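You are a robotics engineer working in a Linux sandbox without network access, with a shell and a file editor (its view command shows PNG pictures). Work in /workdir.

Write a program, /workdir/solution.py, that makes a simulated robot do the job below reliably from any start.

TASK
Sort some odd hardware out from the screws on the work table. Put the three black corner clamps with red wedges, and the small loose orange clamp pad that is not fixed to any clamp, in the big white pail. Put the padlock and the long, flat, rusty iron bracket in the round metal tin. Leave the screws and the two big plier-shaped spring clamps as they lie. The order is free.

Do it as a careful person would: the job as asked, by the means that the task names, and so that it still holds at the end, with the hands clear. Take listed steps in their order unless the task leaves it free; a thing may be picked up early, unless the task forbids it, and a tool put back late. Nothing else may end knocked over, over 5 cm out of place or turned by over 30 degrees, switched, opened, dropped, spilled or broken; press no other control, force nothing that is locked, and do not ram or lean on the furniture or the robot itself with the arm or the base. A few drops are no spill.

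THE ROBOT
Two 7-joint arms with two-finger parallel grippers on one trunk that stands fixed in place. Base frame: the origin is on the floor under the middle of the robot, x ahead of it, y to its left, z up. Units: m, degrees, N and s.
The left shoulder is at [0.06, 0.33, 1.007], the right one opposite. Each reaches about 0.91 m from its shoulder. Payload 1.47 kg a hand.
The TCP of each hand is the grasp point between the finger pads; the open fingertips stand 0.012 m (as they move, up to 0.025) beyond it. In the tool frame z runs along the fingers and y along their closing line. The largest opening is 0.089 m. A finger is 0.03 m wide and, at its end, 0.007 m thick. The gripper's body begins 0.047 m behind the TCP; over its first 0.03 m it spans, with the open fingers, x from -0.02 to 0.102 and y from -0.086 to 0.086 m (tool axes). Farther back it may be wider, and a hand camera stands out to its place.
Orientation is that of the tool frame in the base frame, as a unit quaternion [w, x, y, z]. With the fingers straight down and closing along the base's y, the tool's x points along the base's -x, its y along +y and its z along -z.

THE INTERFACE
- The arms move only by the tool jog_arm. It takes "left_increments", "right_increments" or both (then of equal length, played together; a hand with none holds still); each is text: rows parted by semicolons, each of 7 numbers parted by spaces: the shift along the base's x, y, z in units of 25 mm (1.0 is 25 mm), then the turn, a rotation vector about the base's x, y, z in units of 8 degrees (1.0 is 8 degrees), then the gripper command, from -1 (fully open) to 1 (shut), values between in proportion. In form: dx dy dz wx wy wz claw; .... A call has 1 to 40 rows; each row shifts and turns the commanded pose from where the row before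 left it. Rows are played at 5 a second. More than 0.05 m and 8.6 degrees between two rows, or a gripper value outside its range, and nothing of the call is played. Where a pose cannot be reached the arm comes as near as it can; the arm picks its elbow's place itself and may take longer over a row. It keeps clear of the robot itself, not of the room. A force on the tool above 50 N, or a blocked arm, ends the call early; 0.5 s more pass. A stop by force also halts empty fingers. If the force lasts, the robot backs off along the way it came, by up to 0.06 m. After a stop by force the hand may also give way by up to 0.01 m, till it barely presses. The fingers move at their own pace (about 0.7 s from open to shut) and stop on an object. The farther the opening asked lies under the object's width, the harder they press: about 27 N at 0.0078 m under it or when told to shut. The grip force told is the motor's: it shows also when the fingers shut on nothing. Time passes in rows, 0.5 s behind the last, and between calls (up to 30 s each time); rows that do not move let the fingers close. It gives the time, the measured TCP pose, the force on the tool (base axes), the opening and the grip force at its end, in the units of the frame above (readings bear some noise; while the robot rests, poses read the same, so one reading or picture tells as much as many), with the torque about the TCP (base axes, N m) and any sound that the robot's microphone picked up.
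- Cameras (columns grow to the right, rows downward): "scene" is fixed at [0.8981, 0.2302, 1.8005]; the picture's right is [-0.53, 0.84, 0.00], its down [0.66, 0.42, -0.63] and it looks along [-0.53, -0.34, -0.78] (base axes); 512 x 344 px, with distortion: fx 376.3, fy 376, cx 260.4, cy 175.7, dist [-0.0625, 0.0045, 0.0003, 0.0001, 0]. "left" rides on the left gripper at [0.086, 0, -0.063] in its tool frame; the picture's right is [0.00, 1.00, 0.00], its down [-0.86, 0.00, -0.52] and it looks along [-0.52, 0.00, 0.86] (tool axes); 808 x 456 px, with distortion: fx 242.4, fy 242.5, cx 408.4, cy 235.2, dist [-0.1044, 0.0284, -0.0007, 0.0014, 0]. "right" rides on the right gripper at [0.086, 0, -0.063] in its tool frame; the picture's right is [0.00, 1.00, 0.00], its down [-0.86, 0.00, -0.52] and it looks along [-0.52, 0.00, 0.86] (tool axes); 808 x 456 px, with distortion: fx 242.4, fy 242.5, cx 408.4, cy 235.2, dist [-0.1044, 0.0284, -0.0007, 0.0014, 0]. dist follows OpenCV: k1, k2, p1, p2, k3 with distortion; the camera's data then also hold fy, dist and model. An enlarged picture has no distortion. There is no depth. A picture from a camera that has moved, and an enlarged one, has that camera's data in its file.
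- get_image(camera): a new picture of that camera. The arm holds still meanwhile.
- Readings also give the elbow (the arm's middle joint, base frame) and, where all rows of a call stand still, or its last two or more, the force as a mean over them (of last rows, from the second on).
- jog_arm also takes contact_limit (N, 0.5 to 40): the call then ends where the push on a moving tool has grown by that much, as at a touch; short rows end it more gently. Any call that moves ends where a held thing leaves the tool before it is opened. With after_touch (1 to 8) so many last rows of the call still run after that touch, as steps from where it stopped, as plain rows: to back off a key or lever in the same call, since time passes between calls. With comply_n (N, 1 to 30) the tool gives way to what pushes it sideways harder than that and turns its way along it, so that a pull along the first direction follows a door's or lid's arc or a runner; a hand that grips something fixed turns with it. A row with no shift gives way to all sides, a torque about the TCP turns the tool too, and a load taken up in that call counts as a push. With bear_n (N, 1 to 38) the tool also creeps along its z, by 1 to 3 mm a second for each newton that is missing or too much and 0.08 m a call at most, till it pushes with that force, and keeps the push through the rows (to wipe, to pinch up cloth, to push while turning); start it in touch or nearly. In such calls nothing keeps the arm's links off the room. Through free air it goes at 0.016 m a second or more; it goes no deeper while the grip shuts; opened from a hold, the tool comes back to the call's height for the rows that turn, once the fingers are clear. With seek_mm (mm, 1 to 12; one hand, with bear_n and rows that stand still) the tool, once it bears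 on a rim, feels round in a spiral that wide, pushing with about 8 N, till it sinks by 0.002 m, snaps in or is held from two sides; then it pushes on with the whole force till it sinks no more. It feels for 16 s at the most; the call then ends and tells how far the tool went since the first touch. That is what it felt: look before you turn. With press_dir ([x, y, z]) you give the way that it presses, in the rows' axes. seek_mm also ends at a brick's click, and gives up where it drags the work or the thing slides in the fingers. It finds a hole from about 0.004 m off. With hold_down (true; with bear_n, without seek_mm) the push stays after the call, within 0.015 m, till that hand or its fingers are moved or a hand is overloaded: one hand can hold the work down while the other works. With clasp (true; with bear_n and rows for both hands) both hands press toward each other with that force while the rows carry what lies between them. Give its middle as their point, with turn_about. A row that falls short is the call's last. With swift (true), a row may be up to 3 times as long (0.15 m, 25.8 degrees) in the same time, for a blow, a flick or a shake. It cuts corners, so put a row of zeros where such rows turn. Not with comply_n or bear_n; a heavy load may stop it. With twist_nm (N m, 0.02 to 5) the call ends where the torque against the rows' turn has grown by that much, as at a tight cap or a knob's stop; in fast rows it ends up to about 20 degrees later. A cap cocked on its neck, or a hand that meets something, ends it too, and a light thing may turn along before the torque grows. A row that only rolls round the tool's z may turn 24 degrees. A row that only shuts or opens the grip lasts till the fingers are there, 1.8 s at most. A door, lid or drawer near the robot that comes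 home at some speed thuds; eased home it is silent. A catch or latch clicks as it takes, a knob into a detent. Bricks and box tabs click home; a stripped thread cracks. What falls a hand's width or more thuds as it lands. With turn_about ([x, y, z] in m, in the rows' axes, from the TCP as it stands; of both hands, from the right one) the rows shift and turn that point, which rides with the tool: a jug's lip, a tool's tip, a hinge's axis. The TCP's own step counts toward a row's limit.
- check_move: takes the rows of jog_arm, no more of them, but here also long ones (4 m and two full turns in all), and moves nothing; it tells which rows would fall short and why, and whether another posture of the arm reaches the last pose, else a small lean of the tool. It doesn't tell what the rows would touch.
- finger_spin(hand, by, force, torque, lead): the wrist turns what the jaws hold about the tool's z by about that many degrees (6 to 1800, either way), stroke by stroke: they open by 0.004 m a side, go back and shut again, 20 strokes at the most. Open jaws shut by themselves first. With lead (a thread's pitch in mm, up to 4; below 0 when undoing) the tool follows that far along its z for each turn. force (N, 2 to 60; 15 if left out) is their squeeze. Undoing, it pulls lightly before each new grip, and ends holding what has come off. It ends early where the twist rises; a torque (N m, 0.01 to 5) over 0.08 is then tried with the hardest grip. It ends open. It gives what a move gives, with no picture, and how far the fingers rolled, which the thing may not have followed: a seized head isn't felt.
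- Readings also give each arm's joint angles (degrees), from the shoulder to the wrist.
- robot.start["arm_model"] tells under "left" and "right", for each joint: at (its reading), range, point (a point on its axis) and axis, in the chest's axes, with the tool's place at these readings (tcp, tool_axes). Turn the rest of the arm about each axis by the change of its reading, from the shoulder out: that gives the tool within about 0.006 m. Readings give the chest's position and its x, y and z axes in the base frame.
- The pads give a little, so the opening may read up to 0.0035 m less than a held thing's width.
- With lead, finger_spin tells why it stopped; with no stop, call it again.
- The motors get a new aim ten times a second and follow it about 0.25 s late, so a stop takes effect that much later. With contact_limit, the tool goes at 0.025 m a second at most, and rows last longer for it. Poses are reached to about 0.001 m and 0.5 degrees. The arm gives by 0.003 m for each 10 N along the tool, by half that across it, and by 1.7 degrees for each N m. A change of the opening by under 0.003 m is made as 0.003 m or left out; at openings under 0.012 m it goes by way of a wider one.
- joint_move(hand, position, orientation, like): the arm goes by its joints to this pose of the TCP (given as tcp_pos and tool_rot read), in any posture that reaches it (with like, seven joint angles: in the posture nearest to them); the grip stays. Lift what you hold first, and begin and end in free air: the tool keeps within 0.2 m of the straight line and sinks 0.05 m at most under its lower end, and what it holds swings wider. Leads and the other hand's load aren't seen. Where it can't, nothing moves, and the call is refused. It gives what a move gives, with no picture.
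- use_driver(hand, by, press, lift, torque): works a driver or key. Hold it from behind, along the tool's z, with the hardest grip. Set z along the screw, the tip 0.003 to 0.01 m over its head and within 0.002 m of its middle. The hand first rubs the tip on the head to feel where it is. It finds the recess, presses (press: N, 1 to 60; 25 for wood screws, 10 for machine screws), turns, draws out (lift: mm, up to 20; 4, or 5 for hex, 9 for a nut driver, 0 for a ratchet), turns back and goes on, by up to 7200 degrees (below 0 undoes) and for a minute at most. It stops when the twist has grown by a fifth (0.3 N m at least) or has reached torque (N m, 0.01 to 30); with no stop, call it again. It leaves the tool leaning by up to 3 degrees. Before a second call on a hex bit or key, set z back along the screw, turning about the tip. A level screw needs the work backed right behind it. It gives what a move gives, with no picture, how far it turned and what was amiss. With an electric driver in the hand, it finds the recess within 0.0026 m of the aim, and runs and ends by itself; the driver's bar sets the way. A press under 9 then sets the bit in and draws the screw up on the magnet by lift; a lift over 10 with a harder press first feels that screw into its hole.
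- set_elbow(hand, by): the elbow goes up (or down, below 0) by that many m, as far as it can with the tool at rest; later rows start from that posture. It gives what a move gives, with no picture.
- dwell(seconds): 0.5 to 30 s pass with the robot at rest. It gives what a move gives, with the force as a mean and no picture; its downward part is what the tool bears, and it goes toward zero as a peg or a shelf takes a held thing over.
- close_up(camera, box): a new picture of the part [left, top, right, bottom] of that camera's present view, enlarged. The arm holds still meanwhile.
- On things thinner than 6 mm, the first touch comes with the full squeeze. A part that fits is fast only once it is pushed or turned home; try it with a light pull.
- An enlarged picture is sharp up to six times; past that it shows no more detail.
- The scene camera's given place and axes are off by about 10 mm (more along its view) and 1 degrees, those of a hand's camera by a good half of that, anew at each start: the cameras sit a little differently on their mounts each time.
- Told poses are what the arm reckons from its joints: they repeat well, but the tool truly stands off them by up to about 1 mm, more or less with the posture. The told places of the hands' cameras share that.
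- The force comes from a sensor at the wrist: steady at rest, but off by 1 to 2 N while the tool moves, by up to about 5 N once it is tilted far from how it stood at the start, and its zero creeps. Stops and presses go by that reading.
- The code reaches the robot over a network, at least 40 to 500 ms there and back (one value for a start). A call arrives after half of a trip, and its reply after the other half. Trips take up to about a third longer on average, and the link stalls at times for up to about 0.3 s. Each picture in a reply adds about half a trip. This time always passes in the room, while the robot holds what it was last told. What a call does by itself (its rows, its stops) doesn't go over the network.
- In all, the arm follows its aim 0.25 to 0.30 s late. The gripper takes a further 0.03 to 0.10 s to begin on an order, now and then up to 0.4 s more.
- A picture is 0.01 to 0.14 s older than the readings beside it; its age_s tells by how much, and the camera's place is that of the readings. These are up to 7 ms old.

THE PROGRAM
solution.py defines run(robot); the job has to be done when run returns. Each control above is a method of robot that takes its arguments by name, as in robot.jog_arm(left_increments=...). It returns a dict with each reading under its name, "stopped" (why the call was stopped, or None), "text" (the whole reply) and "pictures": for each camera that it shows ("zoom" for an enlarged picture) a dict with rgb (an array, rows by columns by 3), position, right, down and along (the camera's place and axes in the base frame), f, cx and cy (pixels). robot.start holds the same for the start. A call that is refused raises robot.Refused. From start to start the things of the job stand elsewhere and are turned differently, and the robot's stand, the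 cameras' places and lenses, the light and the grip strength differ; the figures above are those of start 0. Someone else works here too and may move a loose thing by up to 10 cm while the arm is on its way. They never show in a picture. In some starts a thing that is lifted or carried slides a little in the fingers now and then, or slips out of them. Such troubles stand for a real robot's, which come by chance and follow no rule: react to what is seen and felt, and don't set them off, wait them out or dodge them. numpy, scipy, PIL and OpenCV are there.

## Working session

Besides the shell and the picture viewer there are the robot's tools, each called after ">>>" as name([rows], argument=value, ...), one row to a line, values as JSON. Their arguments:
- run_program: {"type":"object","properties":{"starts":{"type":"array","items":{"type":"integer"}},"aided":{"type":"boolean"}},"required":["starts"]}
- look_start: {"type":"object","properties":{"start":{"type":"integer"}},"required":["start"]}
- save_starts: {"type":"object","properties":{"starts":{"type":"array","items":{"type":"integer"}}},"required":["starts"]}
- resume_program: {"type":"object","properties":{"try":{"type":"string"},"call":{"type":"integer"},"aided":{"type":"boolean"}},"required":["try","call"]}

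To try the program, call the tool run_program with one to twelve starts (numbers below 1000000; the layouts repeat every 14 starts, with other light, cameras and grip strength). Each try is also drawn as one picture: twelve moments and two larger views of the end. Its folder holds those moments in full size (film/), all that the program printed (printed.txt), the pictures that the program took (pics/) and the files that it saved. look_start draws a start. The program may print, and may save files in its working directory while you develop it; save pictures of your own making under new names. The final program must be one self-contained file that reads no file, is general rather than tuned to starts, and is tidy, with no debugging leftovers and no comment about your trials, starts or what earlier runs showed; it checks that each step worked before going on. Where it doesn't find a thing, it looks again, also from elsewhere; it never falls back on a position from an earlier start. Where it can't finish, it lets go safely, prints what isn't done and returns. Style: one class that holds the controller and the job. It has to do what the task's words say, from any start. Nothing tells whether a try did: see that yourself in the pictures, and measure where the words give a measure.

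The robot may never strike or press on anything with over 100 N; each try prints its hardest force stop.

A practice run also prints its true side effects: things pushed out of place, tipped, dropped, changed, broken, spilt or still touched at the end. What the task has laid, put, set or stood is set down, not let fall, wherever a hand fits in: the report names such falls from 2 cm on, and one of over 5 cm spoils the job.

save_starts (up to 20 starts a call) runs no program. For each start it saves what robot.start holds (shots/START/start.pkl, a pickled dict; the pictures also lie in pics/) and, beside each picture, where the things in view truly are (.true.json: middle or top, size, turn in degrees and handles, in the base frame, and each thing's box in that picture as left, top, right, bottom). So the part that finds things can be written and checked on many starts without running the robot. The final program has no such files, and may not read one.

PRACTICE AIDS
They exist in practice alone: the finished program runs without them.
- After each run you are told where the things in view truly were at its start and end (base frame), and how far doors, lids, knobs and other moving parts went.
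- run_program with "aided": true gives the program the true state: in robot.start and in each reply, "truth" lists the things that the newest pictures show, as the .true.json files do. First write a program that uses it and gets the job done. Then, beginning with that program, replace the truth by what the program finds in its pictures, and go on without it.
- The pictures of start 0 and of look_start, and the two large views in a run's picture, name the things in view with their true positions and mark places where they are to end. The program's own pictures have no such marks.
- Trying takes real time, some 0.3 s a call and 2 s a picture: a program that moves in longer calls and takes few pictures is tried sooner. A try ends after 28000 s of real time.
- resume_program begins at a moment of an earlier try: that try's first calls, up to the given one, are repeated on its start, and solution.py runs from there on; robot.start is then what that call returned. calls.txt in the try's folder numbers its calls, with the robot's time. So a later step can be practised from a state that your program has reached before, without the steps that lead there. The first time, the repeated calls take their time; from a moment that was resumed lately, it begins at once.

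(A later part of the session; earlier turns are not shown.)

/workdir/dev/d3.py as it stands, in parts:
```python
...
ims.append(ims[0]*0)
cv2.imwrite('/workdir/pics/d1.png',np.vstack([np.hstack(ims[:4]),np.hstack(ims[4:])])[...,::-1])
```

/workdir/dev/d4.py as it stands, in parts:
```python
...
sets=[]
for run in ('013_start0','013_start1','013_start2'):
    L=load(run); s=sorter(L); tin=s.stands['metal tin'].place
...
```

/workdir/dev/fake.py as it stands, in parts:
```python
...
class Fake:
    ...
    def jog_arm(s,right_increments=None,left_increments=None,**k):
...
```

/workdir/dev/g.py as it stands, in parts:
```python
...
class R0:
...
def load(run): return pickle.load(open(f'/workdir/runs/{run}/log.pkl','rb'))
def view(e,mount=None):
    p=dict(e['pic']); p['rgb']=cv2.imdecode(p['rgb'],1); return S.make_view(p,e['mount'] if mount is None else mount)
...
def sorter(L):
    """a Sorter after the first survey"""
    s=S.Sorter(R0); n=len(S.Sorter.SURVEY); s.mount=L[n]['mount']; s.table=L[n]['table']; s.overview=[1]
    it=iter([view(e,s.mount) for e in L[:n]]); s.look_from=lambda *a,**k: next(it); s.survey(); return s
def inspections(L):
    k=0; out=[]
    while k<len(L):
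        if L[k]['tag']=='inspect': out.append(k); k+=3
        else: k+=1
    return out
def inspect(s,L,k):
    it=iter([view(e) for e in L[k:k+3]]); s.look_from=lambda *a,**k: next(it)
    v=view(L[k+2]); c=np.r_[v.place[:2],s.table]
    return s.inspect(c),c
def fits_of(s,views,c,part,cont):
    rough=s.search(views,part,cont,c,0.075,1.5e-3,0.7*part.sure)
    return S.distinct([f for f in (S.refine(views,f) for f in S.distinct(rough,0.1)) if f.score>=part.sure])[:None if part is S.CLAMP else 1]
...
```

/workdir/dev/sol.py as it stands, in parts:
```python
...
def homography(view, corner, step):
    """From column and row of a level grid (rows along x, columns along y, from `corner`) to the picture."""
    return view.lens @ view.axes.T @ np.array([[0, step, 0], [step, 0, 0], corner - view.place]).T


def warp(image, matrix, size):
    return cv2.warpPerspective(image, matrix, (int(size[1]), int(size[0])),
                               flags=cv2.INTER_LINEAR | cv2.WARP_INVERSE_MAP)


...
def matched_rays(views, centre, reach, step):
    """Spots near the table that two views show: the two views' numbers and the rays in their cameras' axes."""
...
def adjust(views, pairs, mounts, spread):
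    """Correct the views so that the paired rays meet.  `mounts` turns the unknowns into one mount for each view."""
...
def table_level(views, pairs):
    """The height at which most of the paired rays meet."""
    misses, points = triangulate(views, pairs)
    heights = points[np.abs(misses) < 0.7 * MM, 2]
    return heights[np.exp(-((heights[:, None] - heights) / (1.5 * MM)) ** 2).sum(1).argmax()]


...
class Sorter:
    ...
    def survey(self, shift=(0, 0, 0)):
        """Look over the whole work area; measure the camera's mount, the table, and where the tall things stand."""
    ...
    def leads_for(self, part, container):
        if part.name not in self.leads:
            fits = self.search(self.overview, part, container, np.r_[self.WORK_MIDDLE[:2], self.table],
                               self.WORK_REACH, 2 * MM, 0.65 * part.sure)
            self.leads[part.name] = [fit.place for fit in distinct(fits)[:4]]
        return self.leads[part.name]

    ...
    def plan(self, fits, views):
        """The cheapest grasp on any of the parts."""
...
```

>>> run_program(starts=[2,3,4,5,6,7], aided=true)

```text
start 2: the simulator could not run this start; take another

start 3: the program ran to its end; ended at 458 s after 206 calls; force stops 0; side effects: none; picture: runs/014_start3/film.png
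truly, at the start (base frame, m): padlock middle [0.686, -0.288, 0.809], turned -128.0 degrees; sorting tin middle [0.467, -0.17, 0.829], turned -90.0 degrees; corner clamp middle [0.627, -0.195, 0.817], turned 178.0 degrees; white pail middle [0.482, 0.14, 0.9], turned -90.0 degrees; corner clamp middle [0.644, -0.138, 0.817], turned 108.0 degrees; corner clamp middle [0.694, -0.109, 0.817], turned -60.0 degrees; orange clamp pad middle [0.439, -0.073, 0.807], turned 48.0 degrees; rusty iron bracket middle [0.513, -0.029, 0.806], turned -168.0 degrees
truly, at the end (base frame, m): padlock middle [0.467, -0.17, 0.812], turned -112.0 degrees; sorting tin middle [0.467, -0.17, 0.829], turned -90.0 degrees; corner clamp middle [0.487, 0.115, 0.834], turned 143.0 degrees; white pail middle [0.478, 0.138, 0.9], turned -90.0 degrees; corner clamp middle [0.446, 0.147, 0.834], turned 66.0 degrees; corner clamp middle [0.501, 0.155, 0.842], turned 120.0 degrees; rusty iron bracket middle [0.461, -0.167, 0.841], turned 2.0 degrees; clamp handle middle [0.542, -0.271, 0.81], turned to -0.0 degrees (shut 0.0, open 46.0); spring clamp middle [0.545, -0.114, 0.81], turned 102.0 degrees; spring clamp middle [0.57, -0.239, 0.811], turned -41.0 degrees; clamp handle middle [0.586, -0.105, 0.81], turned to -0.0 degrees (shut 0.0, open 46.0); handwritten cutting list middle [0.59, -0.326, 0.802], its own corners [[0.538, -0.273, 0.814], [0.532, -0.373, 0.814], [0.667, -0.38, 0.799], [0.673, -0.281, 0.8]], 91% lying open; stained paper scrap middle [0.641, -0.246, 0.801], its own corners [[0.635, -0.215, 0.801], [0.611, -0.258, 0.8], [0.646, -0.278, 0.8], [0.67, -0.234, 0.8]], 100% lying open; shelf peg middle [0.644, -0.043, 0.805], turned -140.0 degrees; tied bag of sawdust middle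 [0.703, -0.209, 0.819]; 50 mm yellow wall plug middle [0.627, -0.013, 0.804], turned -138.0 degrees
truly, parts that move: tuck tab turns from 5 (shut) to 100 (open) degrees: 68 at the start, 68 to 68 on the way, 68 at the end; tuck tab turns from 5 (shut) to 100 (open) degrees: 72 at the start, 72 to 72 on the way, 72 at the end; green door curtain turns from -1 (shut) to 80 (open) degrees: 0.7 at the start, 0.7 to 0.7 on the way, 0.7 at the end; red clamp wedge slides from 0 (shut) to 20 (open) mm: -0 at the start, -0 to -0 on the way, -0 at the end; clamp handle turns from 0 (shut) to 46 (open) degrees: -0 at the start, -0 to -0 on the way, -0 at the end; clamp handle turns from 0 (shut) to 46 (open) degrees: -0 at the start, -0 to -0 on the way, -0 at the end; tuck tab turns from 5 (shut) to 100 (open) degrees: 68 at the start, 68 to 70 on the way, 70 at the end; tuck tab turns from 5 (shut) to 100 (open) degrees: 70 at the start, 70 to 70 on the way, 70 at the end
0.817], 0), ([0.499, 0.158, 0.842], 90)]
206 == corner clamp True
215 located ['0.66 r0 (0.642,-0.138,108) e(-1.7,-0.3,0,t0)']
215 plan cost 1.5 w 52 open 66 [0.638, -0.124, 0.841, -72.0, 0.0, 0.0] tip 19
224 hover 0.56 r0 (0.643,-0.139,107) e(-1.2,-1.3,-1,t0) shift [ 0.5 -1. ]
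231 fingers 0 0.052 z 0.8419 [-0.8, -0.2, 0.4] [22, 35, -2, 89, 1, 56, -89]
238 stand 0.27 r0 (0.477,0.140,0) e(-2.0,2.0,89,t0)
246 fingers 0.068 0.0676 z 0.9843 [-0.8, 0.2, 0.2] [44, 33, 9, 69, -5, 78, -85]
253 arrived True 5104 [([0.487, 0.115, 0.834], 90), ([0.446, 0.147, 0.834], 90), ([0.501, 0.155, 0.842], 90)]
253 == corner clamp True
265 located ['0.71 r0 (0.684,-0.288,230) e(-2.0,0.5,-2,t0)']
265 plan cost 4.8 w 38 open 48 [0.685, -0.288, 0.829, -220.0, 0.0, 0.0] tip 5
273 hover 0.64 r0 (0.684,-0.287,230) e(-1.5,1.0,-2,t0) shift [0.5 0.5]
279 fingers 0 0.0379 z 0.8291 [-0.6, 0.0, 0.3] [23, 41, -25, 85, 20, 58, 32]
285 stand 0.35 r0 (0.465,-0.170,0) e(-2.0,-0.0,90,t0)
294 fingers 0.046 0.0464 z 0.8383 [-0.7, -0.7, 0.4] [42, 6, -20, 134, 3, 41, 42]
302 arrived True 39 [([0.467, -0.17, 0.812], 0)]
302 == padlock True
315 located ['0.84 r0 (0.511,-0.030,192) e(-1.5,-1.0,0,t0)']
315 plan cost 0.4 w 3 open 17 [0.564, -0.019, 0.83, -258.0, 0.0, 0.0] tip 5
324 hover 0.87 r0 (0.513,-0.030,192) e(0.5,-0.5,0,t0) shift [2.  0.5]
329 fingers 0 0.0019 z 0.8301 [-0.8, -0.4, -0.1] [44, 33, -15, 96, 10, 53, 104]
333 MOVE [0.431, -0.15, 0.985, -118.107, -35.227, 19.066] [0.53, -0.053, 0.928, -220.438, -9.434, 4.943] [34, 21, -8, 95, 12, 71, 62] 0.0 ['put_in', 'carry', 'travel']
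iron bracket: stopped in row 8 (right hand): the held thing left the tool; the commanded pose is now the measured one; trying again
335 fingers 0.01 0.01 z 0.9285 [-0.4, -0.4, 0.3] [34, 21, -8, 95, 12, 71, 62]
371 located None
401 survey table 0.8001 [-3.5 -0.4 -1.9  9.4  6.2  4.5] ['0.49 r0 (0.476,0.136,0) e(-2.0,-2.0,90,t0)', '0.57 r0 (0.466,-0.170,0) e(-1.0,-0.0,90,t0)', '0.37 r0 (0.780,-0.200,0) e(2.0,0.0,90,t0)']
420 located ['0.80 r0 (0.497,-0.036,223) e(-1.5,-0.5,0,t0)']
420 plan cost 1.6 w 3 open 17 [0.539, -0.001, 0.829, -227.0, -5.456, 5.851] tip 5
427 hover 0.85 r0 (0.499,-0.035,223) e(0.5,-0.0,0,t0) shift [2.  0.5]
433 fingers 0 0.0019 z 0.8292 [-0.3, -0.4, 0.1] [42, 32, -12, 96, 17, 55, 68]
442 stand 0.41 r0 (0.466,-0.171,0) e(-1.0,-1.0,90,t0)
450 fingers 0.01 0.01 z 0.8975 [-0.1, -0.4, 0.1] [18, 25, 2, 98, 5, 98, -73]
458 arrived True 979 [([0.461, -0.167, 0.841], 33)]
458 == iron bracket True
all sorted

start 4: the program ran to its end; ended at 447 s after 185 calls; force stops 0; side effects: corner clamp on the floor; picture: runs/014_start4/film.png
truly, at the start (base frame, m): padlock middle [0.678, -0.352, 0.809], turned 39.0 degrees; sorting tin middle [0.467, -0.22, 0.829], turned -90.0 degrees; corner clamp middle [0.627, -0.245, 0.817], turned 178.0 degrees; white pail middle [0.482, 0.09, 0.9], turned -90.0 degrees; corner clamp middle [0.644, -0.188, 0.817], turned 108.0 degrees; corner clamp middle [0.694, -0.159, 0.817], turned -60.0 degrees; orange clamp pad middle [0.445, -0.359, 0.807], turned -80.0 degrees; rusty iron bracket middle [0.466, -0.047, 0.806], turned 8.0 degrees; tuck tab middle [0.468, 0.21, 0.884], turned to 70.0 degrees (shut 5.0, open 100.0)
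truly, at the end (base frame, m): padlock middle [0.461, -0.214, 0.812], turned 56.0 degrees; sorting tin middle [0.467, -0.22, 0.829], turned -90.0 degrees; corner clamp middle [0.313, 0.059, 0.026], turned -69.0 degrees; white pail middle [0.482, 0.09, 0.9], turned -89.0 degrees; corner clamp middle [0.508, 0.086, 0.831], turned 70.0 degrees; corner clamp middle [0.456, 0.091, 0.836], turned 1.0 degrees; orange clamp pad middle [0.503, 0.129, 0.81], turned 30.0 degrees; rusty iron bracket middle [0.459, -0.221, 0.847], turned 21.0 degrees; clamp handle middle [0.543, -0.321, 0.81], turned to -0.0 degrees (shut 0.0, open 46.0); spring clamp middle [0.544, -0.16, 0.81], turned 102.0 degrees; spring clamp middle [0.57, -0.289, 0.811], turned -40.0 degrees; clamp handle middle [0.585, -0.151, 0.81], turned to -0.0 degrees (shut 0.0, open 46.0); handwritten cutting list middle [0.592, -0.376, 0.802], its own corners [[0.54, -0.323, 0.814], [0.535, -0.423, 0.814], [0.67, -0.43, 0.799], [0.674, -0.33, 0.8]], 91% lying open; stained paper scrap middle [0.641, -0.296, 0.801], its own corners [[0.635, -0.264, 0.801], [0.611, -0.308, 0.8], [0.646, -0.328, 0.8], [0.67, -0.284, 0.8]], 100% lying open; shelf peg middle [0.644, -0.093, 0.805], turned -140.0 degrees; 50 mm yellow wall plug middle [0.627, -0.063, 0.804], turned -138.0 degrees
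truly, parts that move: tuck tab turns from 5 (shut) to 100 (open) degrees: 70 at the start, 68 to 70 on the way, 70 at the end; green door curtain turns from -1 (shut) to 80 (open) degrees: 0.7 at the start, 0.7 to 0.7 on the way, 0.7 at the end; clamp handle turns from 0 (shut) to 46 (open) degrees: -0 at the start, -0 to -0 on the way, -0 at the end; red clamp wedge slides from 0 (shut) to 20 (open) mm: -0 at the start, -0 to -0 on the way, -0 at the end; clamp handle turns from 0 (shut) to 46 (open) degrees: -0 at the start, -0 to -0 on the way, -0 at the end; tuck tab turns from 5 (shut) to 100 (open) degrees: 70 at the start, 70 to 70 on the way, 70 at the end; small carton lid turns from 0 (shut) to 200 (open) degrees: 158 at the start, 158 to 158 on the way, 158 at the end; tuck tab turns from 5 (shut) to 100 (open) degrees: 68 at the start, 68 to 68 on the way, 68 at the end
.8427 [-0.2, -0.3, 0.3] [22, 26, -15, 105, 8, 50, 6]
205 MOVE [0.466, 0.082, 1.067, -146.408, 0.0, 0.0] [0.564, -0.052, 1.023, -162.621, 0.244, -0.079] [33, 20, -6, 82, 2, 78, 10] 0.0 ['put_in', 'carry', 'travel']
corner clamp: stopped in row 11 (right hand): the held thing left the tool; the commanded pose is now the measured one; trying again
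207 fingers 0.01 0.0099 z 1.0229 [-0.4, -0.4, 0.2] [33, 20, -6, 82, 2, 78, 10]
219 located ['0.65 r0 (0.643,-0.189,108) e(-1.0,-0.6,0,t0)']
219 plan cost 1.3 w 52 open 66 [0.638, -0.175, 0.842, -252.0, 0.0, 0.0] tip 19
227 hover 0.54 r0 (0.643,-0.187,107) e(-1.0,0.9,-1,t0) shift [0.  1.5]
235 fingers 0 0.052 z 0.8416 [-0.3, -0.1, 0.4] [30, 34, -18, 94, 12, 55, 80]
242 stand 0.34 r0 (0.480,0.086,0) e(-3.0,-3.0,90,t0)
251 fingers 0.068 0.0677 z 0.9842 [-0.4, -0.2, 0.6] [53, 24, -9, 83, 4, 73, 86]
258 arrived True 4458 [([0.313, 0.059, 0.026], 166), ([0.508, 0.086, 0.831], 128), ([0.456, 0.091, 0.836], 90)]
258 == corner clamp True
258 located None
290 survey table 0.8004 [  4.3  -1.1 -10.6   6.6   3.7   4.3] ['0.50 r0 (0.480,0.090,0) e(-2.0,0.0,89,t0)', '0.59 r0 (0.466,-0.220,0) e(-1.0,-0.0,90,t0)', '0.32 r0 (0.782,-0.250,0) e(4.0,-1.0,90,t0)']
290 located None
334 survey table 0.8004 [  4.3  -1.1 -10.6   6.6   3.7   4.3] ['0.40 r0 (0.484,0.088,0) e(2.0,-2.0,89,t0)', '0.55 r0 (0.466,-0.220,0) e(-1.0,-0.0,90,t0)', '0.34 r0 (0.780,-0.250,0) e(2.0,-1.0,90,t0)']
334 located None
334 == corner clamp False
358 located ['0.70 r0 (0.676,-0.353,38) e(-1.5,-1.5,-1,t0)']
358 plan cost 0.2 w 38 open 52 [0.683, -0.361, 0.829, -232.0, 0.0, 0.0] tip 5
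365 hover 0.61 r0 (0.676,-0.352,37) e(-1.5,0.0,-2,t0) shift [0.  1.5]
371 fingers 0 0.0381 z 0.8291 [-0.6, -0.3, 0.3] [22, 43, -33, 86, 26, 59, 34]
378 stand 0.25 r0 (0.465,-0.219,0) e(-2.0,1.0,90,t0)
386 fingers 0.046 0.0462 z 0.8392 [0.0, -0.3, 0.2] [46, 3, -31, 137, 3, 40, 47]
395 arrived True 35 [([0.462, -0.214, 0.812], 0)]
395 == padlock True
409 located ['0.81 r0 (0.463,-0.046,10) e(-0.5,-1.0,0,t0)']
409 plan cost 2.0 w 3 open 17 [0.412, -0.063, 0.83, -260.0, -1.389, 7.878] tip 5
418 hover 0.78 r0 (0.463,-0.046,10) e(-0.5,-1.0,0,t0) shift [0. 0.]
424 fingers 0 0.002 z 0.8300 [-0.4, -0.3, 0.4] [24, 6, 11, 136, 11, 35, 107]
430 stand 0.45 r0 (0.467,-0.219,0) e(-0.0,1.0,90,t0)
438 fingers 0.01 0.0099 z 0.8983 [-0.2, -0.4, 0.4] [16, 22, -5, 102, 5, 97, 85]
447 arrived True 1106 [([0.459, -0.221, 0.847], 27)]
447 == iron bracket True
not done: a corner clamp is not in the white pail

start 5: the simulator could not run this start; take another

start 6: the program did not end by itself; ended at 54 s after 18 calls; force stops 0; side effects: none; picture: runs/014_start6/film.png
truly, at the start (base frame, m): padlock middle [0.637, -0.247, 0.809], turned -107.0 degrees; sorting tin middle [0.417, -0.12, 0.829], turned -90.0 degrees; corner clamp middle [0.577, -0.145, 0.817], turned 178.0 degrees; white pail middle [0.432, 0.19, 0.9], turned -90.0 degrees; corner clamp middle [0.594, -0.088, 0.817], turned 108.0 degrees; corner clamp middle [0.644, -0.059, 0.817], turned -60.0 degrees; orange clamp pad middle [0.399, -0.257, 0.807], turned 85.0 degrees; rusty iron bracket middle [0.463, 0.021, 0.806], turned -168.0 degrees
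truly, at the end (base frame, m): padlock middle [0.637, -0.247, 0.809], turned -107.0 degrees; sorting tin middle [0.417, -0.12, 0.829], turned -90.0 degrees; corner clamp middle [0.577, -0.145, 0.817], turned 178.0 degrees; white pail middle [0.432, 0.19, 0.9], turned -90.0 degrees; corner clamp middle [0.594, -0.088, 0.817], turned 108.0 degrees; corner clamp middle [0.644, -0.059, 0.817], turned -60.0 degrees; orange clamp pad middle [0.399, -0.257, 0.807], turned 85.0 degrees; rusty iron bracket middle [0.463, 0.021, 0.806], turned -168.0 degrees; clamp handle middle [0.492, -0.221, 0.81], turned to -0.0 degrees (shut 0.0, open 46.0); spring clamp middle [0.52, -0.189, 0.811], turned -41.0 degrees; spring clamp middle [0.494, -0.06, 0.81], turned 102.0 degrees; handwritten cutting list middle [0.54, -0.276, 0.802], its own corners [[0.488, -0.223, 0.814], [0.482, -0.323, 0.814], [0.617, -0.33, 0.801], [0.623, -0.231, 0.8]], 91% lying open; red clamp wedge middle [0.566, -0.145, 0.82], slid to -0.0 (shut 0.0, open 0.02); clamp handle middle [0.535, -0.052, 0.81], turned to -0.0 degrees (shut 0.0, open 46.0); tuck tab middle [0.334, 0.449, 0.887], turned to 72.0 degrees (shut 5.0, open 100.0); tuck tab middle [0.343, 0.575, 0.892], turned to 68.0 degrees (shut 5.0, open 100.0)
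truly, parts that move: tuck tab turns from 5 (shut) to 100 (open) degrees: 72 at the start, 72 to 72 on the way, 72 at the end; tuck tab turns from 5 (shut) to 100 (open) degrees: 68 at the start, 68 to 68 on the way, 68 at the end; tuck tab turns from 5 (shut) to 100 (open) degrees: 30 at the start, 30 to 30 on the way, 30 at the end; paint-stained carton lid turns from 0 (shut) to 200 (open) degrees: 150 at the start, 150 to 150 on the way, 150 at the end; red clamp wedge slides from 0 (shut) to 20 (open) mm: -0 at the start, -0 to -0 on the way, -0 at the end; clamp handle turns from 0 (shut) to 46 (open) degrees: -0 at the start, -0 to -0 on the way, -0 at the end; clamp handle turns from 0 (shut) to 46 (open) degrees: -0 at the start, -0 to -0 on the way, -0 at the end; clamp handle turns from 0 (shut) to 46 (open) degrees: -0 at the start, -0 to -0 on the way, -0 at the end
27 survey table 0.7999 [-2.9  1.2 -6.3 -8.1 -4.5 -2. ] ['0.37 r0 (0.434,0.186,0) e(2.0,-4.0,90,t0)', '0.58 r0 (0.416,-0.118,0) e(-1.0,2.0,90,t0)', '0.31 r0 (0.732,-0.148,0) e(4.0,1.0,90,t0)']

start 7: the program ran to its end; ended at 396 s after 157 calls; force stops 0; side effects: none; picture: runs/014_start7/film.png
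truly, at the start (base frame, m): padlock middle [0.702, -0.364, 0.808], turned 178.0 degrees; sorting tin middle [0.467, -0.22, 0.829], turned -90.0 degrees; corner clamp middle [0.627, -0.245, 0.817], turned 178.0 degrees; white pail middle [0.482, 0.09, 0.9], turned -90.0 degrees; corner clamp middle [0.644, -0.188, 0.817], turned 108.0 degrees; corner clamp middle [0.694, -0.159, 0.817], turned -60.0 degrees; orange clamp pad middle [0.451, -0.351, 0.807], turned -100.0 degrees; rusty iron bracket middle [0.513, -0.079, 0.806], turned -168.0 degrees; tuck tab middle [0.468, 0.21, 0.884], turned to 70.0 degrees (shut 5.0, open 100.0); small carton lid middle [0.494, 0.221, 0.87], turned to 158.0 degrees (shut 0.0, open 200.0); side flap middle [0.434, 0.273, 0.865], turned to 72.0 degrees (shut 0.0, open 200.0); side flap middle [0.557, 0.195, 0.872], turned to 112.0 degrees (shut 0.0, open 200.0)
truly, at the end (base frame, m): padlock middle [0.468, -0.22, 0.812], turned -164.0 degrees; sorting tin middle [0.467, -0.219, 0.829], turned -90.0 degrees; corner clamp middle [0.505, 0.067, 0.842], turned 81.0 degrees; white pail middle [0.486, 0.094, 0.9], turned -89.0 degrees; corner clamp middle [0.508, 0.114, 0.826], turned 135.0 degrees; corner clamp middle [0.46, 0.089, 0.826], turned 101.0 degrees; orange clamp pad middle [0.437, 0.092, 0.81], turned 6.0 degrees; rusty iron bracket middle [0.463, -0.215, 0.841], turned -27.0 degrees; clamp handle middle [0.542, -0.321, 0.81], turned to -0.0 degrees (shut 0.0, open 46.0); spring clamp middle [0.544, -0.16, 0.81], turned 102.0 degrees; spring clamp middle [0.57, -0.289, 0.811], turned -41.0 degrees; clamp handle middle [0.585, -0.152, 0.81], turned to -0.0 degrees (shut 0.0, open 46.0); handwritten cutting list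 middle [0.59, -0.376, 0.802], its own corners [[0.538, -0.323, 0.814], [0.532, -0.423, 0.814], [0.667, -0.43, 0.799], [0.673, -0.331, 0.8]], 91% lying open; stained paper scrap middle [0.641, -0.296, 0.801], its own corners [[0.635, -0.265, 0.801], [0.611, -0.308, 0.8], [0.646, -0.328, 0.8], [0.67, -0.284, 0.8]], 100% lying open; red clamp wedge middle [0.502, 0.068, 0.853], slid to -0.0 (shut 0.0, open 0.02); shelf peg middle [0.644, -0.093, 0.805], turned -140.0 degrees
truly, parts that move: tuck tab turns from 5 (shut) to 100 (open) degrees: 70 at the start, 68 to 70 on the way, 70 at the end; small carton lid turns from 0 (shut) to 200 (open) degrees: 158 at the start, 158 to 158 on the way, 158 at the end; side flap turns from 0 (shut) to 200 (open) degrees: 72 at the start, 72 to 72 on the way, 72 at the end; side flap turns from 0 (shut) to 200 (open) degrees: 112 at the start, 112 to 112 on the way, 112 at the end; green door curtain turns from -1 (shut) to 80 (open) degrees: 0.7 at the start, 0.7 to 0.7 on the way, 0.7 at the end; clamp handle turns from 0 (shut) to 46 (open) degrees: -0 at the start, -0 to -0 on the way, -0 at the end; red clamp wedge slides from 0 (shut) to 20 (open) mm: -0 at the start, -0 to -0 on the way, -0 at the end; clamp handle turns from 0 (shut) to 46 (open) degrees: -0 at the start, -0 to -0 on the way, -0 at the end
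hift [ 2.5 -1.5]
151 fingers 0 0.052 z 0.8337 [0.6, 0.0, 0.3] [13, 44, 5, 76, -13, 58, -98]
159 stand 0.27 r0 (0.479,0.090,0) e(-3.0,0.0,90,t0)
168 fingers 0.068 0.0676 z 0.9832 [0.6, -0.4, -0.1] [27, 27, 22, 80, -10, 75, -103]
178 arrived True 2272 [([0.627, -0.245, 0.817], 0), ([0.644, -0.188, 0.817], 0), ([0.474, 0.111, 0.834], 90)]
178 == corner clamp True
188 located ['0.64 r0 (0.642,-0.188,108) e(-2.3,0.3,0,t0)', '0.58 r0 (0.625,-0.245,177) e(-2.3,0.2,-1,t0)']
188 plan cost 2.8 w 52 open 66 [0.61, -0.244, 0.842, -183.0, 0.0, 0.0] tip 19
196 hover 0.49 r0 (0.624,-0.245,177) e(-3.3,0.2,-1,t0) shift [-1.  0.]
204 fingers 0 0.052 z 0.8425 [0.4, 0.1, 0.4] [14, 25, -6, 105, 3, 50, 10]
212 stand 0.28 r0 (0.484,0.094,0) e(-1.0,1.0,90,t0)
222 fingers 0.068 0.0676 z 0.9753 [0.5, 0.1, -0.2] [39, 24, 8, 84, -3, 72, 14]
228 arrived True 4717 [([0.501, 0.069, 0.842], 90), ([0.644, -0.188, 0.817], 0), ([0.463, 0.091, 0.826], 90)]
228 == corner clamp True
238 located ['0.66 r0 (0.642,-0.188,108) e(-2.3,-0.3,0,t0)']
238 plan cost 1.8 w 52 open 66 [0.637, -0.174, 0.842, -252.0, 0.0, 0.0] tip 19
247 hover 0.55 r0 (0.642,-0.186,107) e(-1.8,2.2,-1,t0) shift [0.5 2.5]
255 fingers 0 0.052 z 0.8421 [0.4, 0.4, 0.2] [26, 33, -13, 94, 8, 55, 81]
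262 stand 0.28 r0 (0.483,0.090,0) e(-4.0,-2.0,89,t0)
272 fingers 0.068 0.0676 z 0.9826 [0.6, 0.0, 0.4] [46, 24, 0, 83, 0, 73, 88]
283 arrived True 7238 [([0.505, 0.067, 0.842], 90), ([0.508, 0.114, 0.826], 90), ([0.46, 0.089, 0.826], 90)]
283 == corner clamp True
297 located ['0.72 r0 (0.700,-0.362,175) e(-2.0,1.5,-3,t0)']
297 plan cost 4.2 w 38 open 52 [0.7, -0.36, 0.829, -275.0, 0.697, 7.97] tip 5
305 hover 0.63 r0 (0.701,-0.361,174) e(-0.5,3.0,-4,t0) shift [1.5 1.5]
313 fingers 0 0.038 z 0.8293 [0.5, 0.0, -0.1] [13, 45, -26, 79, 30, 63, 74]
319 stand 0.34 r0 (0.466,-0.217,0) e(-1.0,3.0,90,t0)
328 fingers 0.046 0.0464 z 0.8401 [0.6, 0.0, 1.5] [39, 3, -23, 137, 1, 40, 92]
339 arrived True 39 [([0.468, -0.22, 0.812], 0)]
339 == padlock True
353 located ['0.85 r0 (0.511,-0.079,192) e(-2.0,-0.0,0,t0)']
353 plan cost 0.4 w 3 open 17 [0.564, -0.068, 0.83, -258.0, 0.0, 0.0] tip 5
362 hover 0.86 r0 (0.513,-0.078,192) e(-0.0,1.0,0,t0) shift [2. 1.]
370 fingers 0 0.002 z 0.8304 [0.6, -0.1, -0.1] [38, 28, -12, 103, 8, 49, 100]
379 stand 0.38 r0 (0.464,-0.220,0) e(-3.0,-1.0,90,t0)
387 fingers 0.01 0.01 z 0.8990 [0.1, -0.2, -0.3] [8, 16, -2, 111, 23, 88, -62]
396 arrived True 871 [([0.463, -0.215, 0.841], 33)]
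396 == iron bracket True
all sorted
```

```bash
cd /workdir; ls runs | tail -8; ls runs/014_start6 runs/014_start4 runs/014_start4/film; cat runs/014_start6/printed.txt; tail -3 runs/014_start6/calls.txt; head -32 runs/014_start4/printed.txt | cut -c1-220; grep -h -A0 "JUMP\|touch" runs/014*/printed.txt; dmesg 2>/dev/null | tail -5; cat /sys/fs/cgroup/memory.events /sys/fs/cgroup/memory.max /sys/fs/cgroup/memory.peak 2>/dev/null
```

```text
013_start1
013_start2
014_start2
014_start3
014_start4
014_start5
014_start6
014_start7
runs/014_start4:
calls.txt
film
film.png
log.pkl
pics
printed.txt
solution.py

runs/014_start4/film:
00_0s.png
01_20s.png
02_74s.png
03_92s.png
04_119s.png
05_146s.png
06_183s.png
07_216s.png
08_254s.png
09_309s.png
10_393s.png
11_447s.png

runs/014_start6:
calls.txt
film
film.png
pics
printed.txt
solution.py
27 survey table 0.7999 [-2.9  1.2 -6.3 -8.1 -4.5 -2. ] ['0.37 r0 (0.434,0.186,0) e(2.0,-4.0,90,t0)', '0.58 r0 (0.416,-0.118,0) e(-1.0,2.0,90,t0)', '0.31 r0 (0.732,-0.148,0) e(4.0,1.0,90,t0)']
16 27.2 s jog_arm
17 27.3 s close_up
18 53.9 s jog_arm
29 survey table 0.8004 [  4.3  -1.1 -10.6   6.6   3.7   4.3] ['0.48 r0 (0.482,0.086,0) e(0.0,-4.0,90,t0)', '0.60 r0 (0.466,-0.220,0) e(-1.0,-0.0,90,t0)', '0.33 r0 (0.780,-0.252,0)']
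76 located ['0.85 r0 (0.443,-0.359,281) e(-1.5,-0.0,1,t0)']
76 plan cost 0.2 w 12 open 26 [0.443, -0.359, 0.829, -259.0, 0.0, 0.0] tip 4
85 hover 0.62 r0 (0.445,-0.359,283) e(-0.5,0.0,3,t0) shift [1. 0.]
92 fingers 0 0.0119 z 0.8293 [-0.3, -0.1, 0.3] [133, 3, -137, 145, 3, 37, 73]
102 stand 0.41 r0 (0.483,0.090,0) e(1.0,0.0,90,t0)
111 fingers 0.028 0.0279 z 0.9743 [-0.2, -0.1, 0.3] [80, 33, -49, 82, 25, 77, 60]
119 arrived True 180 [([0.501, 0.096, 0.81], 90)]
119 == loose clamp pad True
130 located ['0.64 r0 (0.643,-0.189,108) e(-1.0,-0.8,0,t0)', '0.63 r0 (0.692,-0.160,300) e(-2.0,-0.8,0,t0)', '0.58 r0 (0.626,-0.245,179) e(-1.0,-0.3,1,t0)']
130 plan cost 1.7 w 52 open 66 [0.699, -0.173, 0.834, -60.0, 0.0, 0.0] tip 11
141 hover 0.53 r0 (0.694,-0.159,299) e(-0.5,-0.3,-1,t0) shift [1.5 0.5]
149 fingers 0 0.052 z 0.8342 [-0.2, -0.4, 0.4] [34, 50, -31, 72, 26, 65, -119]
156 stand 0.30 r0 (0.479,0.090,0) e(-3.0,0.0,90,t0)
165 fingers 0.068 0.0677 z 0.9843 [-0.3, -0.3, 0.1] [62, 27, -25, 81, 12, 75, -114]
173 arrived True 1924 [([0.627, -0.245, 0.817], 0), ([0.644, -0.188, 0.817], 0), ([0.481, 0.102, 0.834], 90)]
173 == corner clamp True
185 located ['0.64 r0 (0.643,-0.189,108) e(-1.0,-0.6,0,t0)', '0.59 r0 (0.626,-0.246,177) e(-1.0,-0.6,-1,t0)']
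185 plan cost 1.3 w 52 open 66 [0.611, -0.245, 0.842, -183.0, 0.0, 0.0] tip 19
192 hover 0.47 r0 (0.626,-0.245,178) e(-1.5,-0.1,0,t0) shift [-0.5  0.5]
200 fingers 0 0.052 z 0.8427 [-0.2, -0.3, 0.3] [22, 26, -15, 105, 8, 50, 6]
205 MOVE [0.466, 0.082, 1.067, -146.408, 0.0, 0.0] [0.564, -0.052, 1.023, -162.621, 0.244, -0.079] [33, 20, -6, 82, 2, 78, 10] 0.0 ['put_in', 'carry', 'travel']
corner clamp: stopped in row 11 (right hand): the held thing left the tool; the commanded pose is now the measured one; trying again
207 fingers 0.01 0.0099 z 1.0229 [-0.4, -0.4, 0.2] [33, 20, -6, 82, 2, 78, 10]
219 located ['0.65 r0 (0.643,-0.189,108) e(-1.0,-0.6,0,t0)']
219 plan cost 1.3 w 52 open 66 [0.638, -0.175, 0.842, -252.0, 0.0, 0.0] tip 19
227 hover 0.54 r0 (0.643,-0.187,107) e(-1.0,0.9,-1,t0) shift [0.  1.5]
235 fingers 0 0.052 z 0.8416 [-0.3, -0.1, 0.4] [30, 34, -18, 94, 12, 55, 80]
242 stand 0.34 r0 (0.480,0.086,0) e(-3.0,-3.0,90,t0)
251 fingers 0.068 0.0677 z 0.9842 [-0.4, -0.2, 0.6] [53, 24, -9, 83, 4, 73, 86]
258 arrived True 4458 [([0.313, 0.059, 0.026], 166), ([0.508, 0.086, 0.831], 128), ([0.456, 0.091, 0.836], 90)]
258 == corner clamp True
```

```bash
cd /workdir/dev; cat > d5.py <<'E'
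from g import *
import resource
m=lambda t:print(t,resource.getrusage(0).ru_maxrss//1024,'MB',round(time.process_time(),1))
m('start'); L=load('014_start4'); m('load')
s=S.Sorter(R0); m('shapes'); V=[view(e,np.zeros(6)) for e in L[:7]]; m('views')
mid=s.WORK_MIDDLE; p=S.matched_rays(V,mid,s.WORK_REACH,1e-3); m('rays %d'%len(p[0]))
S.adjust(V,p,lambda x:[x]*7,np.repeat([.005,.008],3)); m('adjust'); print(S.table_level(V,p)); m('level')
it=iter(V); s.look_from=lambda *a:next(it); s.overview=[1]; s.survey(); m('stands')
for p,c,_ in S.JOB: s.leads_for(p,c); m(p.name)
k=inspections(L)[1]; views,c=inspect(s,L,k); m('inspect'); f=fits_of(s,views,c,S.CLAMP,S.PAIL); m('fits'); s.plan(f,views); m('plan')
E
python3 d5.py
```

```text
start 93 MB 0.5
load 128 MB 0.5
shapes 152 MB 0.9
views 335 MB 1.4
rays 1778 406 MB 3.9
adjust 406 MB 4.0
0.8003647629734744
level 406 MB 4.0
stands 406 MB 4.3
loose clamp pad 406 MB 8.5
corner clamp 926 MB 22.2
padlock 995 MB 25.4
iron bracket 1056 MB 30.7
inspect 1056 MB 31.2
fits 1056 MB 33.0
plan 1056 MB 34.7
```

```bash
cd /workdir/dev; cat > d6.py <<'E'
from g import *
L=load('013_start0'); s=sorter(L); step=0.0007; corner=np.array([0.33,-0.42,0.8]); size=(800,1300)
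ims=[S.warp(v.rgb,S.homography(v,corner,step),size) for v in s.overview]
X,Y=np.meshgrid(corner[0]+step*np.arange(size[0]),corner[1]+step*np.arange(size[1]),indexing='ij')
D=np.array([np.hypot(X-v.place[0],Y-v.place[1])+10*(cv2.erode(im.any(-1).astype('u1'),np.ones((5,5)))==0) for v,im in zip(s.overview,ims)])
out=np.take_along_axis(np.array(ims),D.argmin(0)[None,...,None],0)[0][::-1,::-1,::-1].copy()
for x in np.arange(0.4,0.9,0.1):
    r=int(size[0]-(x-corner[0])/step); cv2.line(out,(0,r),(15,r),(0,255,255)); cv2.putText(out,'%.1f'%x,(18,r+4),0,0.5,(0,255,255))
for y in np.arange(-0.4,0.5,0.1):
    c=int(size[1]-(y-corner[1])/step); cv2.line(out,(c,0),(c,15),(0,255,255)); cv2.putText(out,'%.1f'%y,(c-12,30),0,0.5,(0,255,255))
cv2.imwrite('/workdir/pics/d1.png',out)
T={}
for e in L:
    for t in e['truth'] or []: T.setdefault((t['name'],round(t['centre'][0],2),round(t['centre'][1],2)),t)
print(sorted((k for k,t in T.items() if -0.1<k[2]<0.3 and t['centre'][2]>0.79 and 'clamp' not in k[0]),key=lambda k:k[2]))
E
python3 d6.py
```

```text
[('20 mm rusty nail', 0.75, -0.08), ('30 mm rusty nail', 0.73, -0.07), ('shelf peg', 0.66, -0.06), ('16 mm nail', 0.68, -0.06), ('shelf peg', 0.64, -0.04), ('shelf peg', 0.74, -0.04), ('rusty iron bracket', 0.51, -0.03), ('16 mm nail', 0.64, -0.03), ('50 mm yellow wall plug', 0.63, -0.01), ('2.5 x 12 mm zinc screw', 0.61, -0.0), ('white spacer', 0.64, 0.01), ('green plastic end cover', 0.63, 0.03), ('20 mm nail', 0.5, 0.04), ('3 x 12 mm zinc screw', 0.45, 0.04), ('bagged 30 mm crystal button', 0.58, 0.08), ('small clear bag', 0.58, 0.08), ('30 mm crystal button', 0.59, 0.13), ('white pail', 0.48, 0.14), ('3.5 x 40 mm yellow wood screw', 0.59, 0.15), ('white pail', 0.49, 0.15), ('30 mm crystal button', 0.61, 0.16), ('side flap', 0.56, 0.24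), ('tuck tab', 0.47, 0.26), ('small carton lid', 0.49, 0.27), ('small carton', 0.54, 0.29)]
```

View /workdir/pics/d1.png

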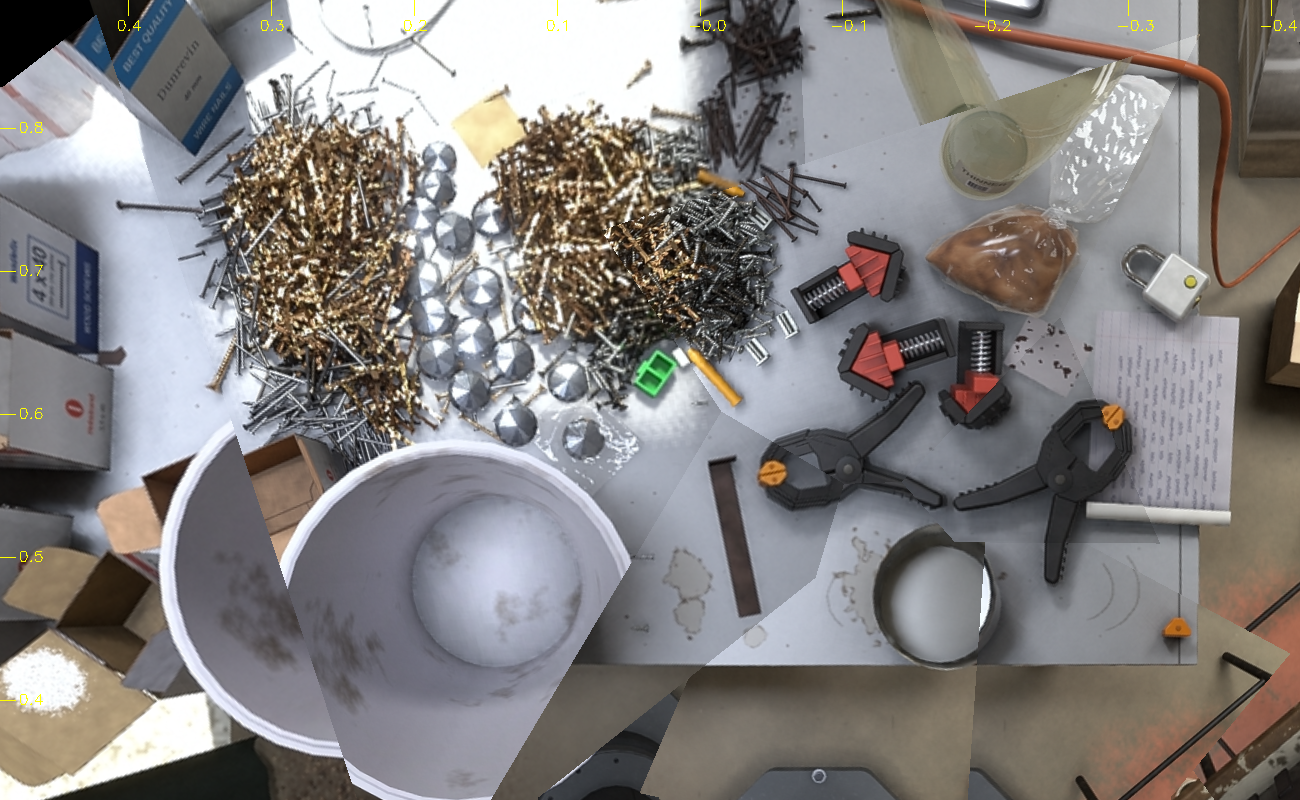

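```bash
cd /workdir; awk '$2>196 && $2<210' runs/014_start4/calls.txt; awk '$2>326 && $2<337' runs/014_start3/calls.txt; cat > solution.py <<'E'
import numpy as np
def run(robot):
    s=robot.start; print(s['t'],s['right_tcp_pos'],s['right_tool_rot'],s['right_width'])
    p=np.array(s['right_tcp_pos'])
    def go(goal,n):
        nonlocal p
        d=(np.array(goal)-p)/n/0.025
        r=robot.jog_arm(right_increments=';'.join(['%.4f %.4f %.4f 0 0 0 1'%tuple(d)]*n)); p=np.array(r['right_tcp_pos'])
        print(r['t'],p,r['right_width'],r['stopped'],r.get('heard')); return r['stopped']
    if not go([0.57,-0.06,0.90],6): 
        if not go([0.57,-0.06,1.06],4):
            go([0.57,-0.06,1.06],10)
    go([0.5,-0.06,1.2],5)
    r=robot.get_image(camera='scene'); print([(t['centre'],t.get('yaw'),t.get('tilt')) for t in r['truth'] if t['name']=='corner clamp'])
E
```

```text
80 198.1 s jog_arm
81 200.1 s jog_arm
82 201.8 s jog_arm
83 204.9 s jog_arm
84 206.8 s jog_arm
145 328.3 s jog_arm
146 329.4 s jog_arm
147 330.9 s jog_arm
148 333.4 s jog_arm
149 334.6 s jog_arm
```

>>> resume_program(try="runs/014_start4", call=82, aided=true)

```text
start 4: the program crashed; ended at 204 s after 2 calls; force stops 0; side effects: none; picture: runs/015_start4/film.png
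truly, at the start (base frame, m): padlock middle [0.678, -0.352, 0.809], turned 39.0 degrees; sorting tin middle [0.467, -0.22, 0.829], turned -90.0 degrees; corner clamp middle [0.627, -0.245, 0.817], turned 178.0 degrees; white pail middle [0.482, 0.09, 0.9], turned -90.0 degrees; corner clamp middle [0.644, -0.188, 0.817], turned 108.0 degrees; corner clamp middle [0.694, -0.159, 0.817], turned -60.0 degrees; orange clamp pad middle [0.445, -0.359, 0.807], turned -80.0 degrees; rusty iron bracket middle [0.466, -0.047, 0.806], turned 8.0 degrees; tuck tab middle [0.468, 0.21, 0.884], turned to 70.0 degrees (shut 5.0, open 100.0)
truly, at the end (base frame, m): padlock middle [0.678, -0.352, 0.809], turned 39.0 degrees; sorting tin middle [0.467, -0.22, 0.829], turned -90.0 degrees; corner clamp middle [0.561, -0.015, 0.822], turned -174.0 degrees; white pail middle [0.483, 0.089, 0.9], turned -90.0 degrees; corner clamp middle [0.644, -0.188, 0.817], turned 108.0 degrees; corner clamp middle [0.481, 0.102, 0.834], turned -12.0 degrees; orange clamp pad middle [0.503, 0.129, 0.81], turned 30.0 degrees; rusty iron bracket middle [0.466, -0.047, 0.806], turned 8.0 degrees; red clamp wedge middle [0.55, -0.013, 0.825], slid to -0.0 (shut 0.0, open 0.02); 2.5 x 12 mm zinc screw middle [0.608, -0.053, 0.802], turned -90.0 degrees; 50 mm yellow wall plug middle [0.627, -0.063, 0.804], turned -138.0 degrees; green plastic end cover middle [0.628, -0.02, 0.806], turned -125.0 degrees; white spacer middle [0.639, -0.04, 0.803], turned -145.0 degrees; 16 mm nail middle [0.644, -0.075, 0.801], turned -21.0 degrees; shelf peg middle [0.644, -0.093, 0.805], turned -140.0 degrees; clamp handle middle [0.585, -0.151, 0.81], turned to -0.0 degrees (shut 0.0, open 46.0)
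truly, parts that move: tuck tab turns from 5 (shut) to 100 (open) degrees: 70 at the start, 68 to 70 on the way, 70 at the end; green door curtain turns from -1 (shut) to 80 (open) degrees: 0.7 at the start, 0.7 to 0.7 on the way, 0.7 at the end; clamp handle turns from 0 (shut) to 46 (open) degrees: -0 at the start, -0 to -0 on the way, -0 at the end; red clamp wedge slides from 0 (shut) to 20 (open) mm: -0 at the start, -0 to -0 on the way, -0 at the end; clamp handle turns from 0 (shut) to 46 (open) degrees: -0 at the start, -0 to -0 on the way, -0 at the end; tuck tab turns from 5 (shut) to 100 (open) degrees: 70 at the start, 70 to 70 on the way, 70 at the end; small carton lid turns from 0 (shut) to 200 (open) degrees: 158 at the start, 158 to 158 on the way, 158 at the end; tuck tab turns from 5 (shut) to 100 (open) degrees: 68 at the start, 68 to 68 on the way, 68 at the end
201.8 [0.6115, -0.2447, 0.9169] [0.002, 1.0, -0.023, -0.001] 0.052
204.0 [ 0.5696 -0.0592  0.8993] 0.0122 stopped in row 6 (right hand): the held thing left the tool; the commanded pose is now the measured one None
Traceback (most recent call last):
  File "solution.py", line 13, in run
    go([0.5,-0.06,1.2],5)
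    ~~^^^^^^^^^^^^^^^^^^^
  File "solution.py", line 8, in go
    r=robot.jog_arm(right_increments=';'.join(['%.4f %.4f %.4f 0 0 0 1'%tuple(d)]*n)); p=np.array(r['right_tcp_pos'])
Refused: row 1 steps farther than a row can; nothing moved
```

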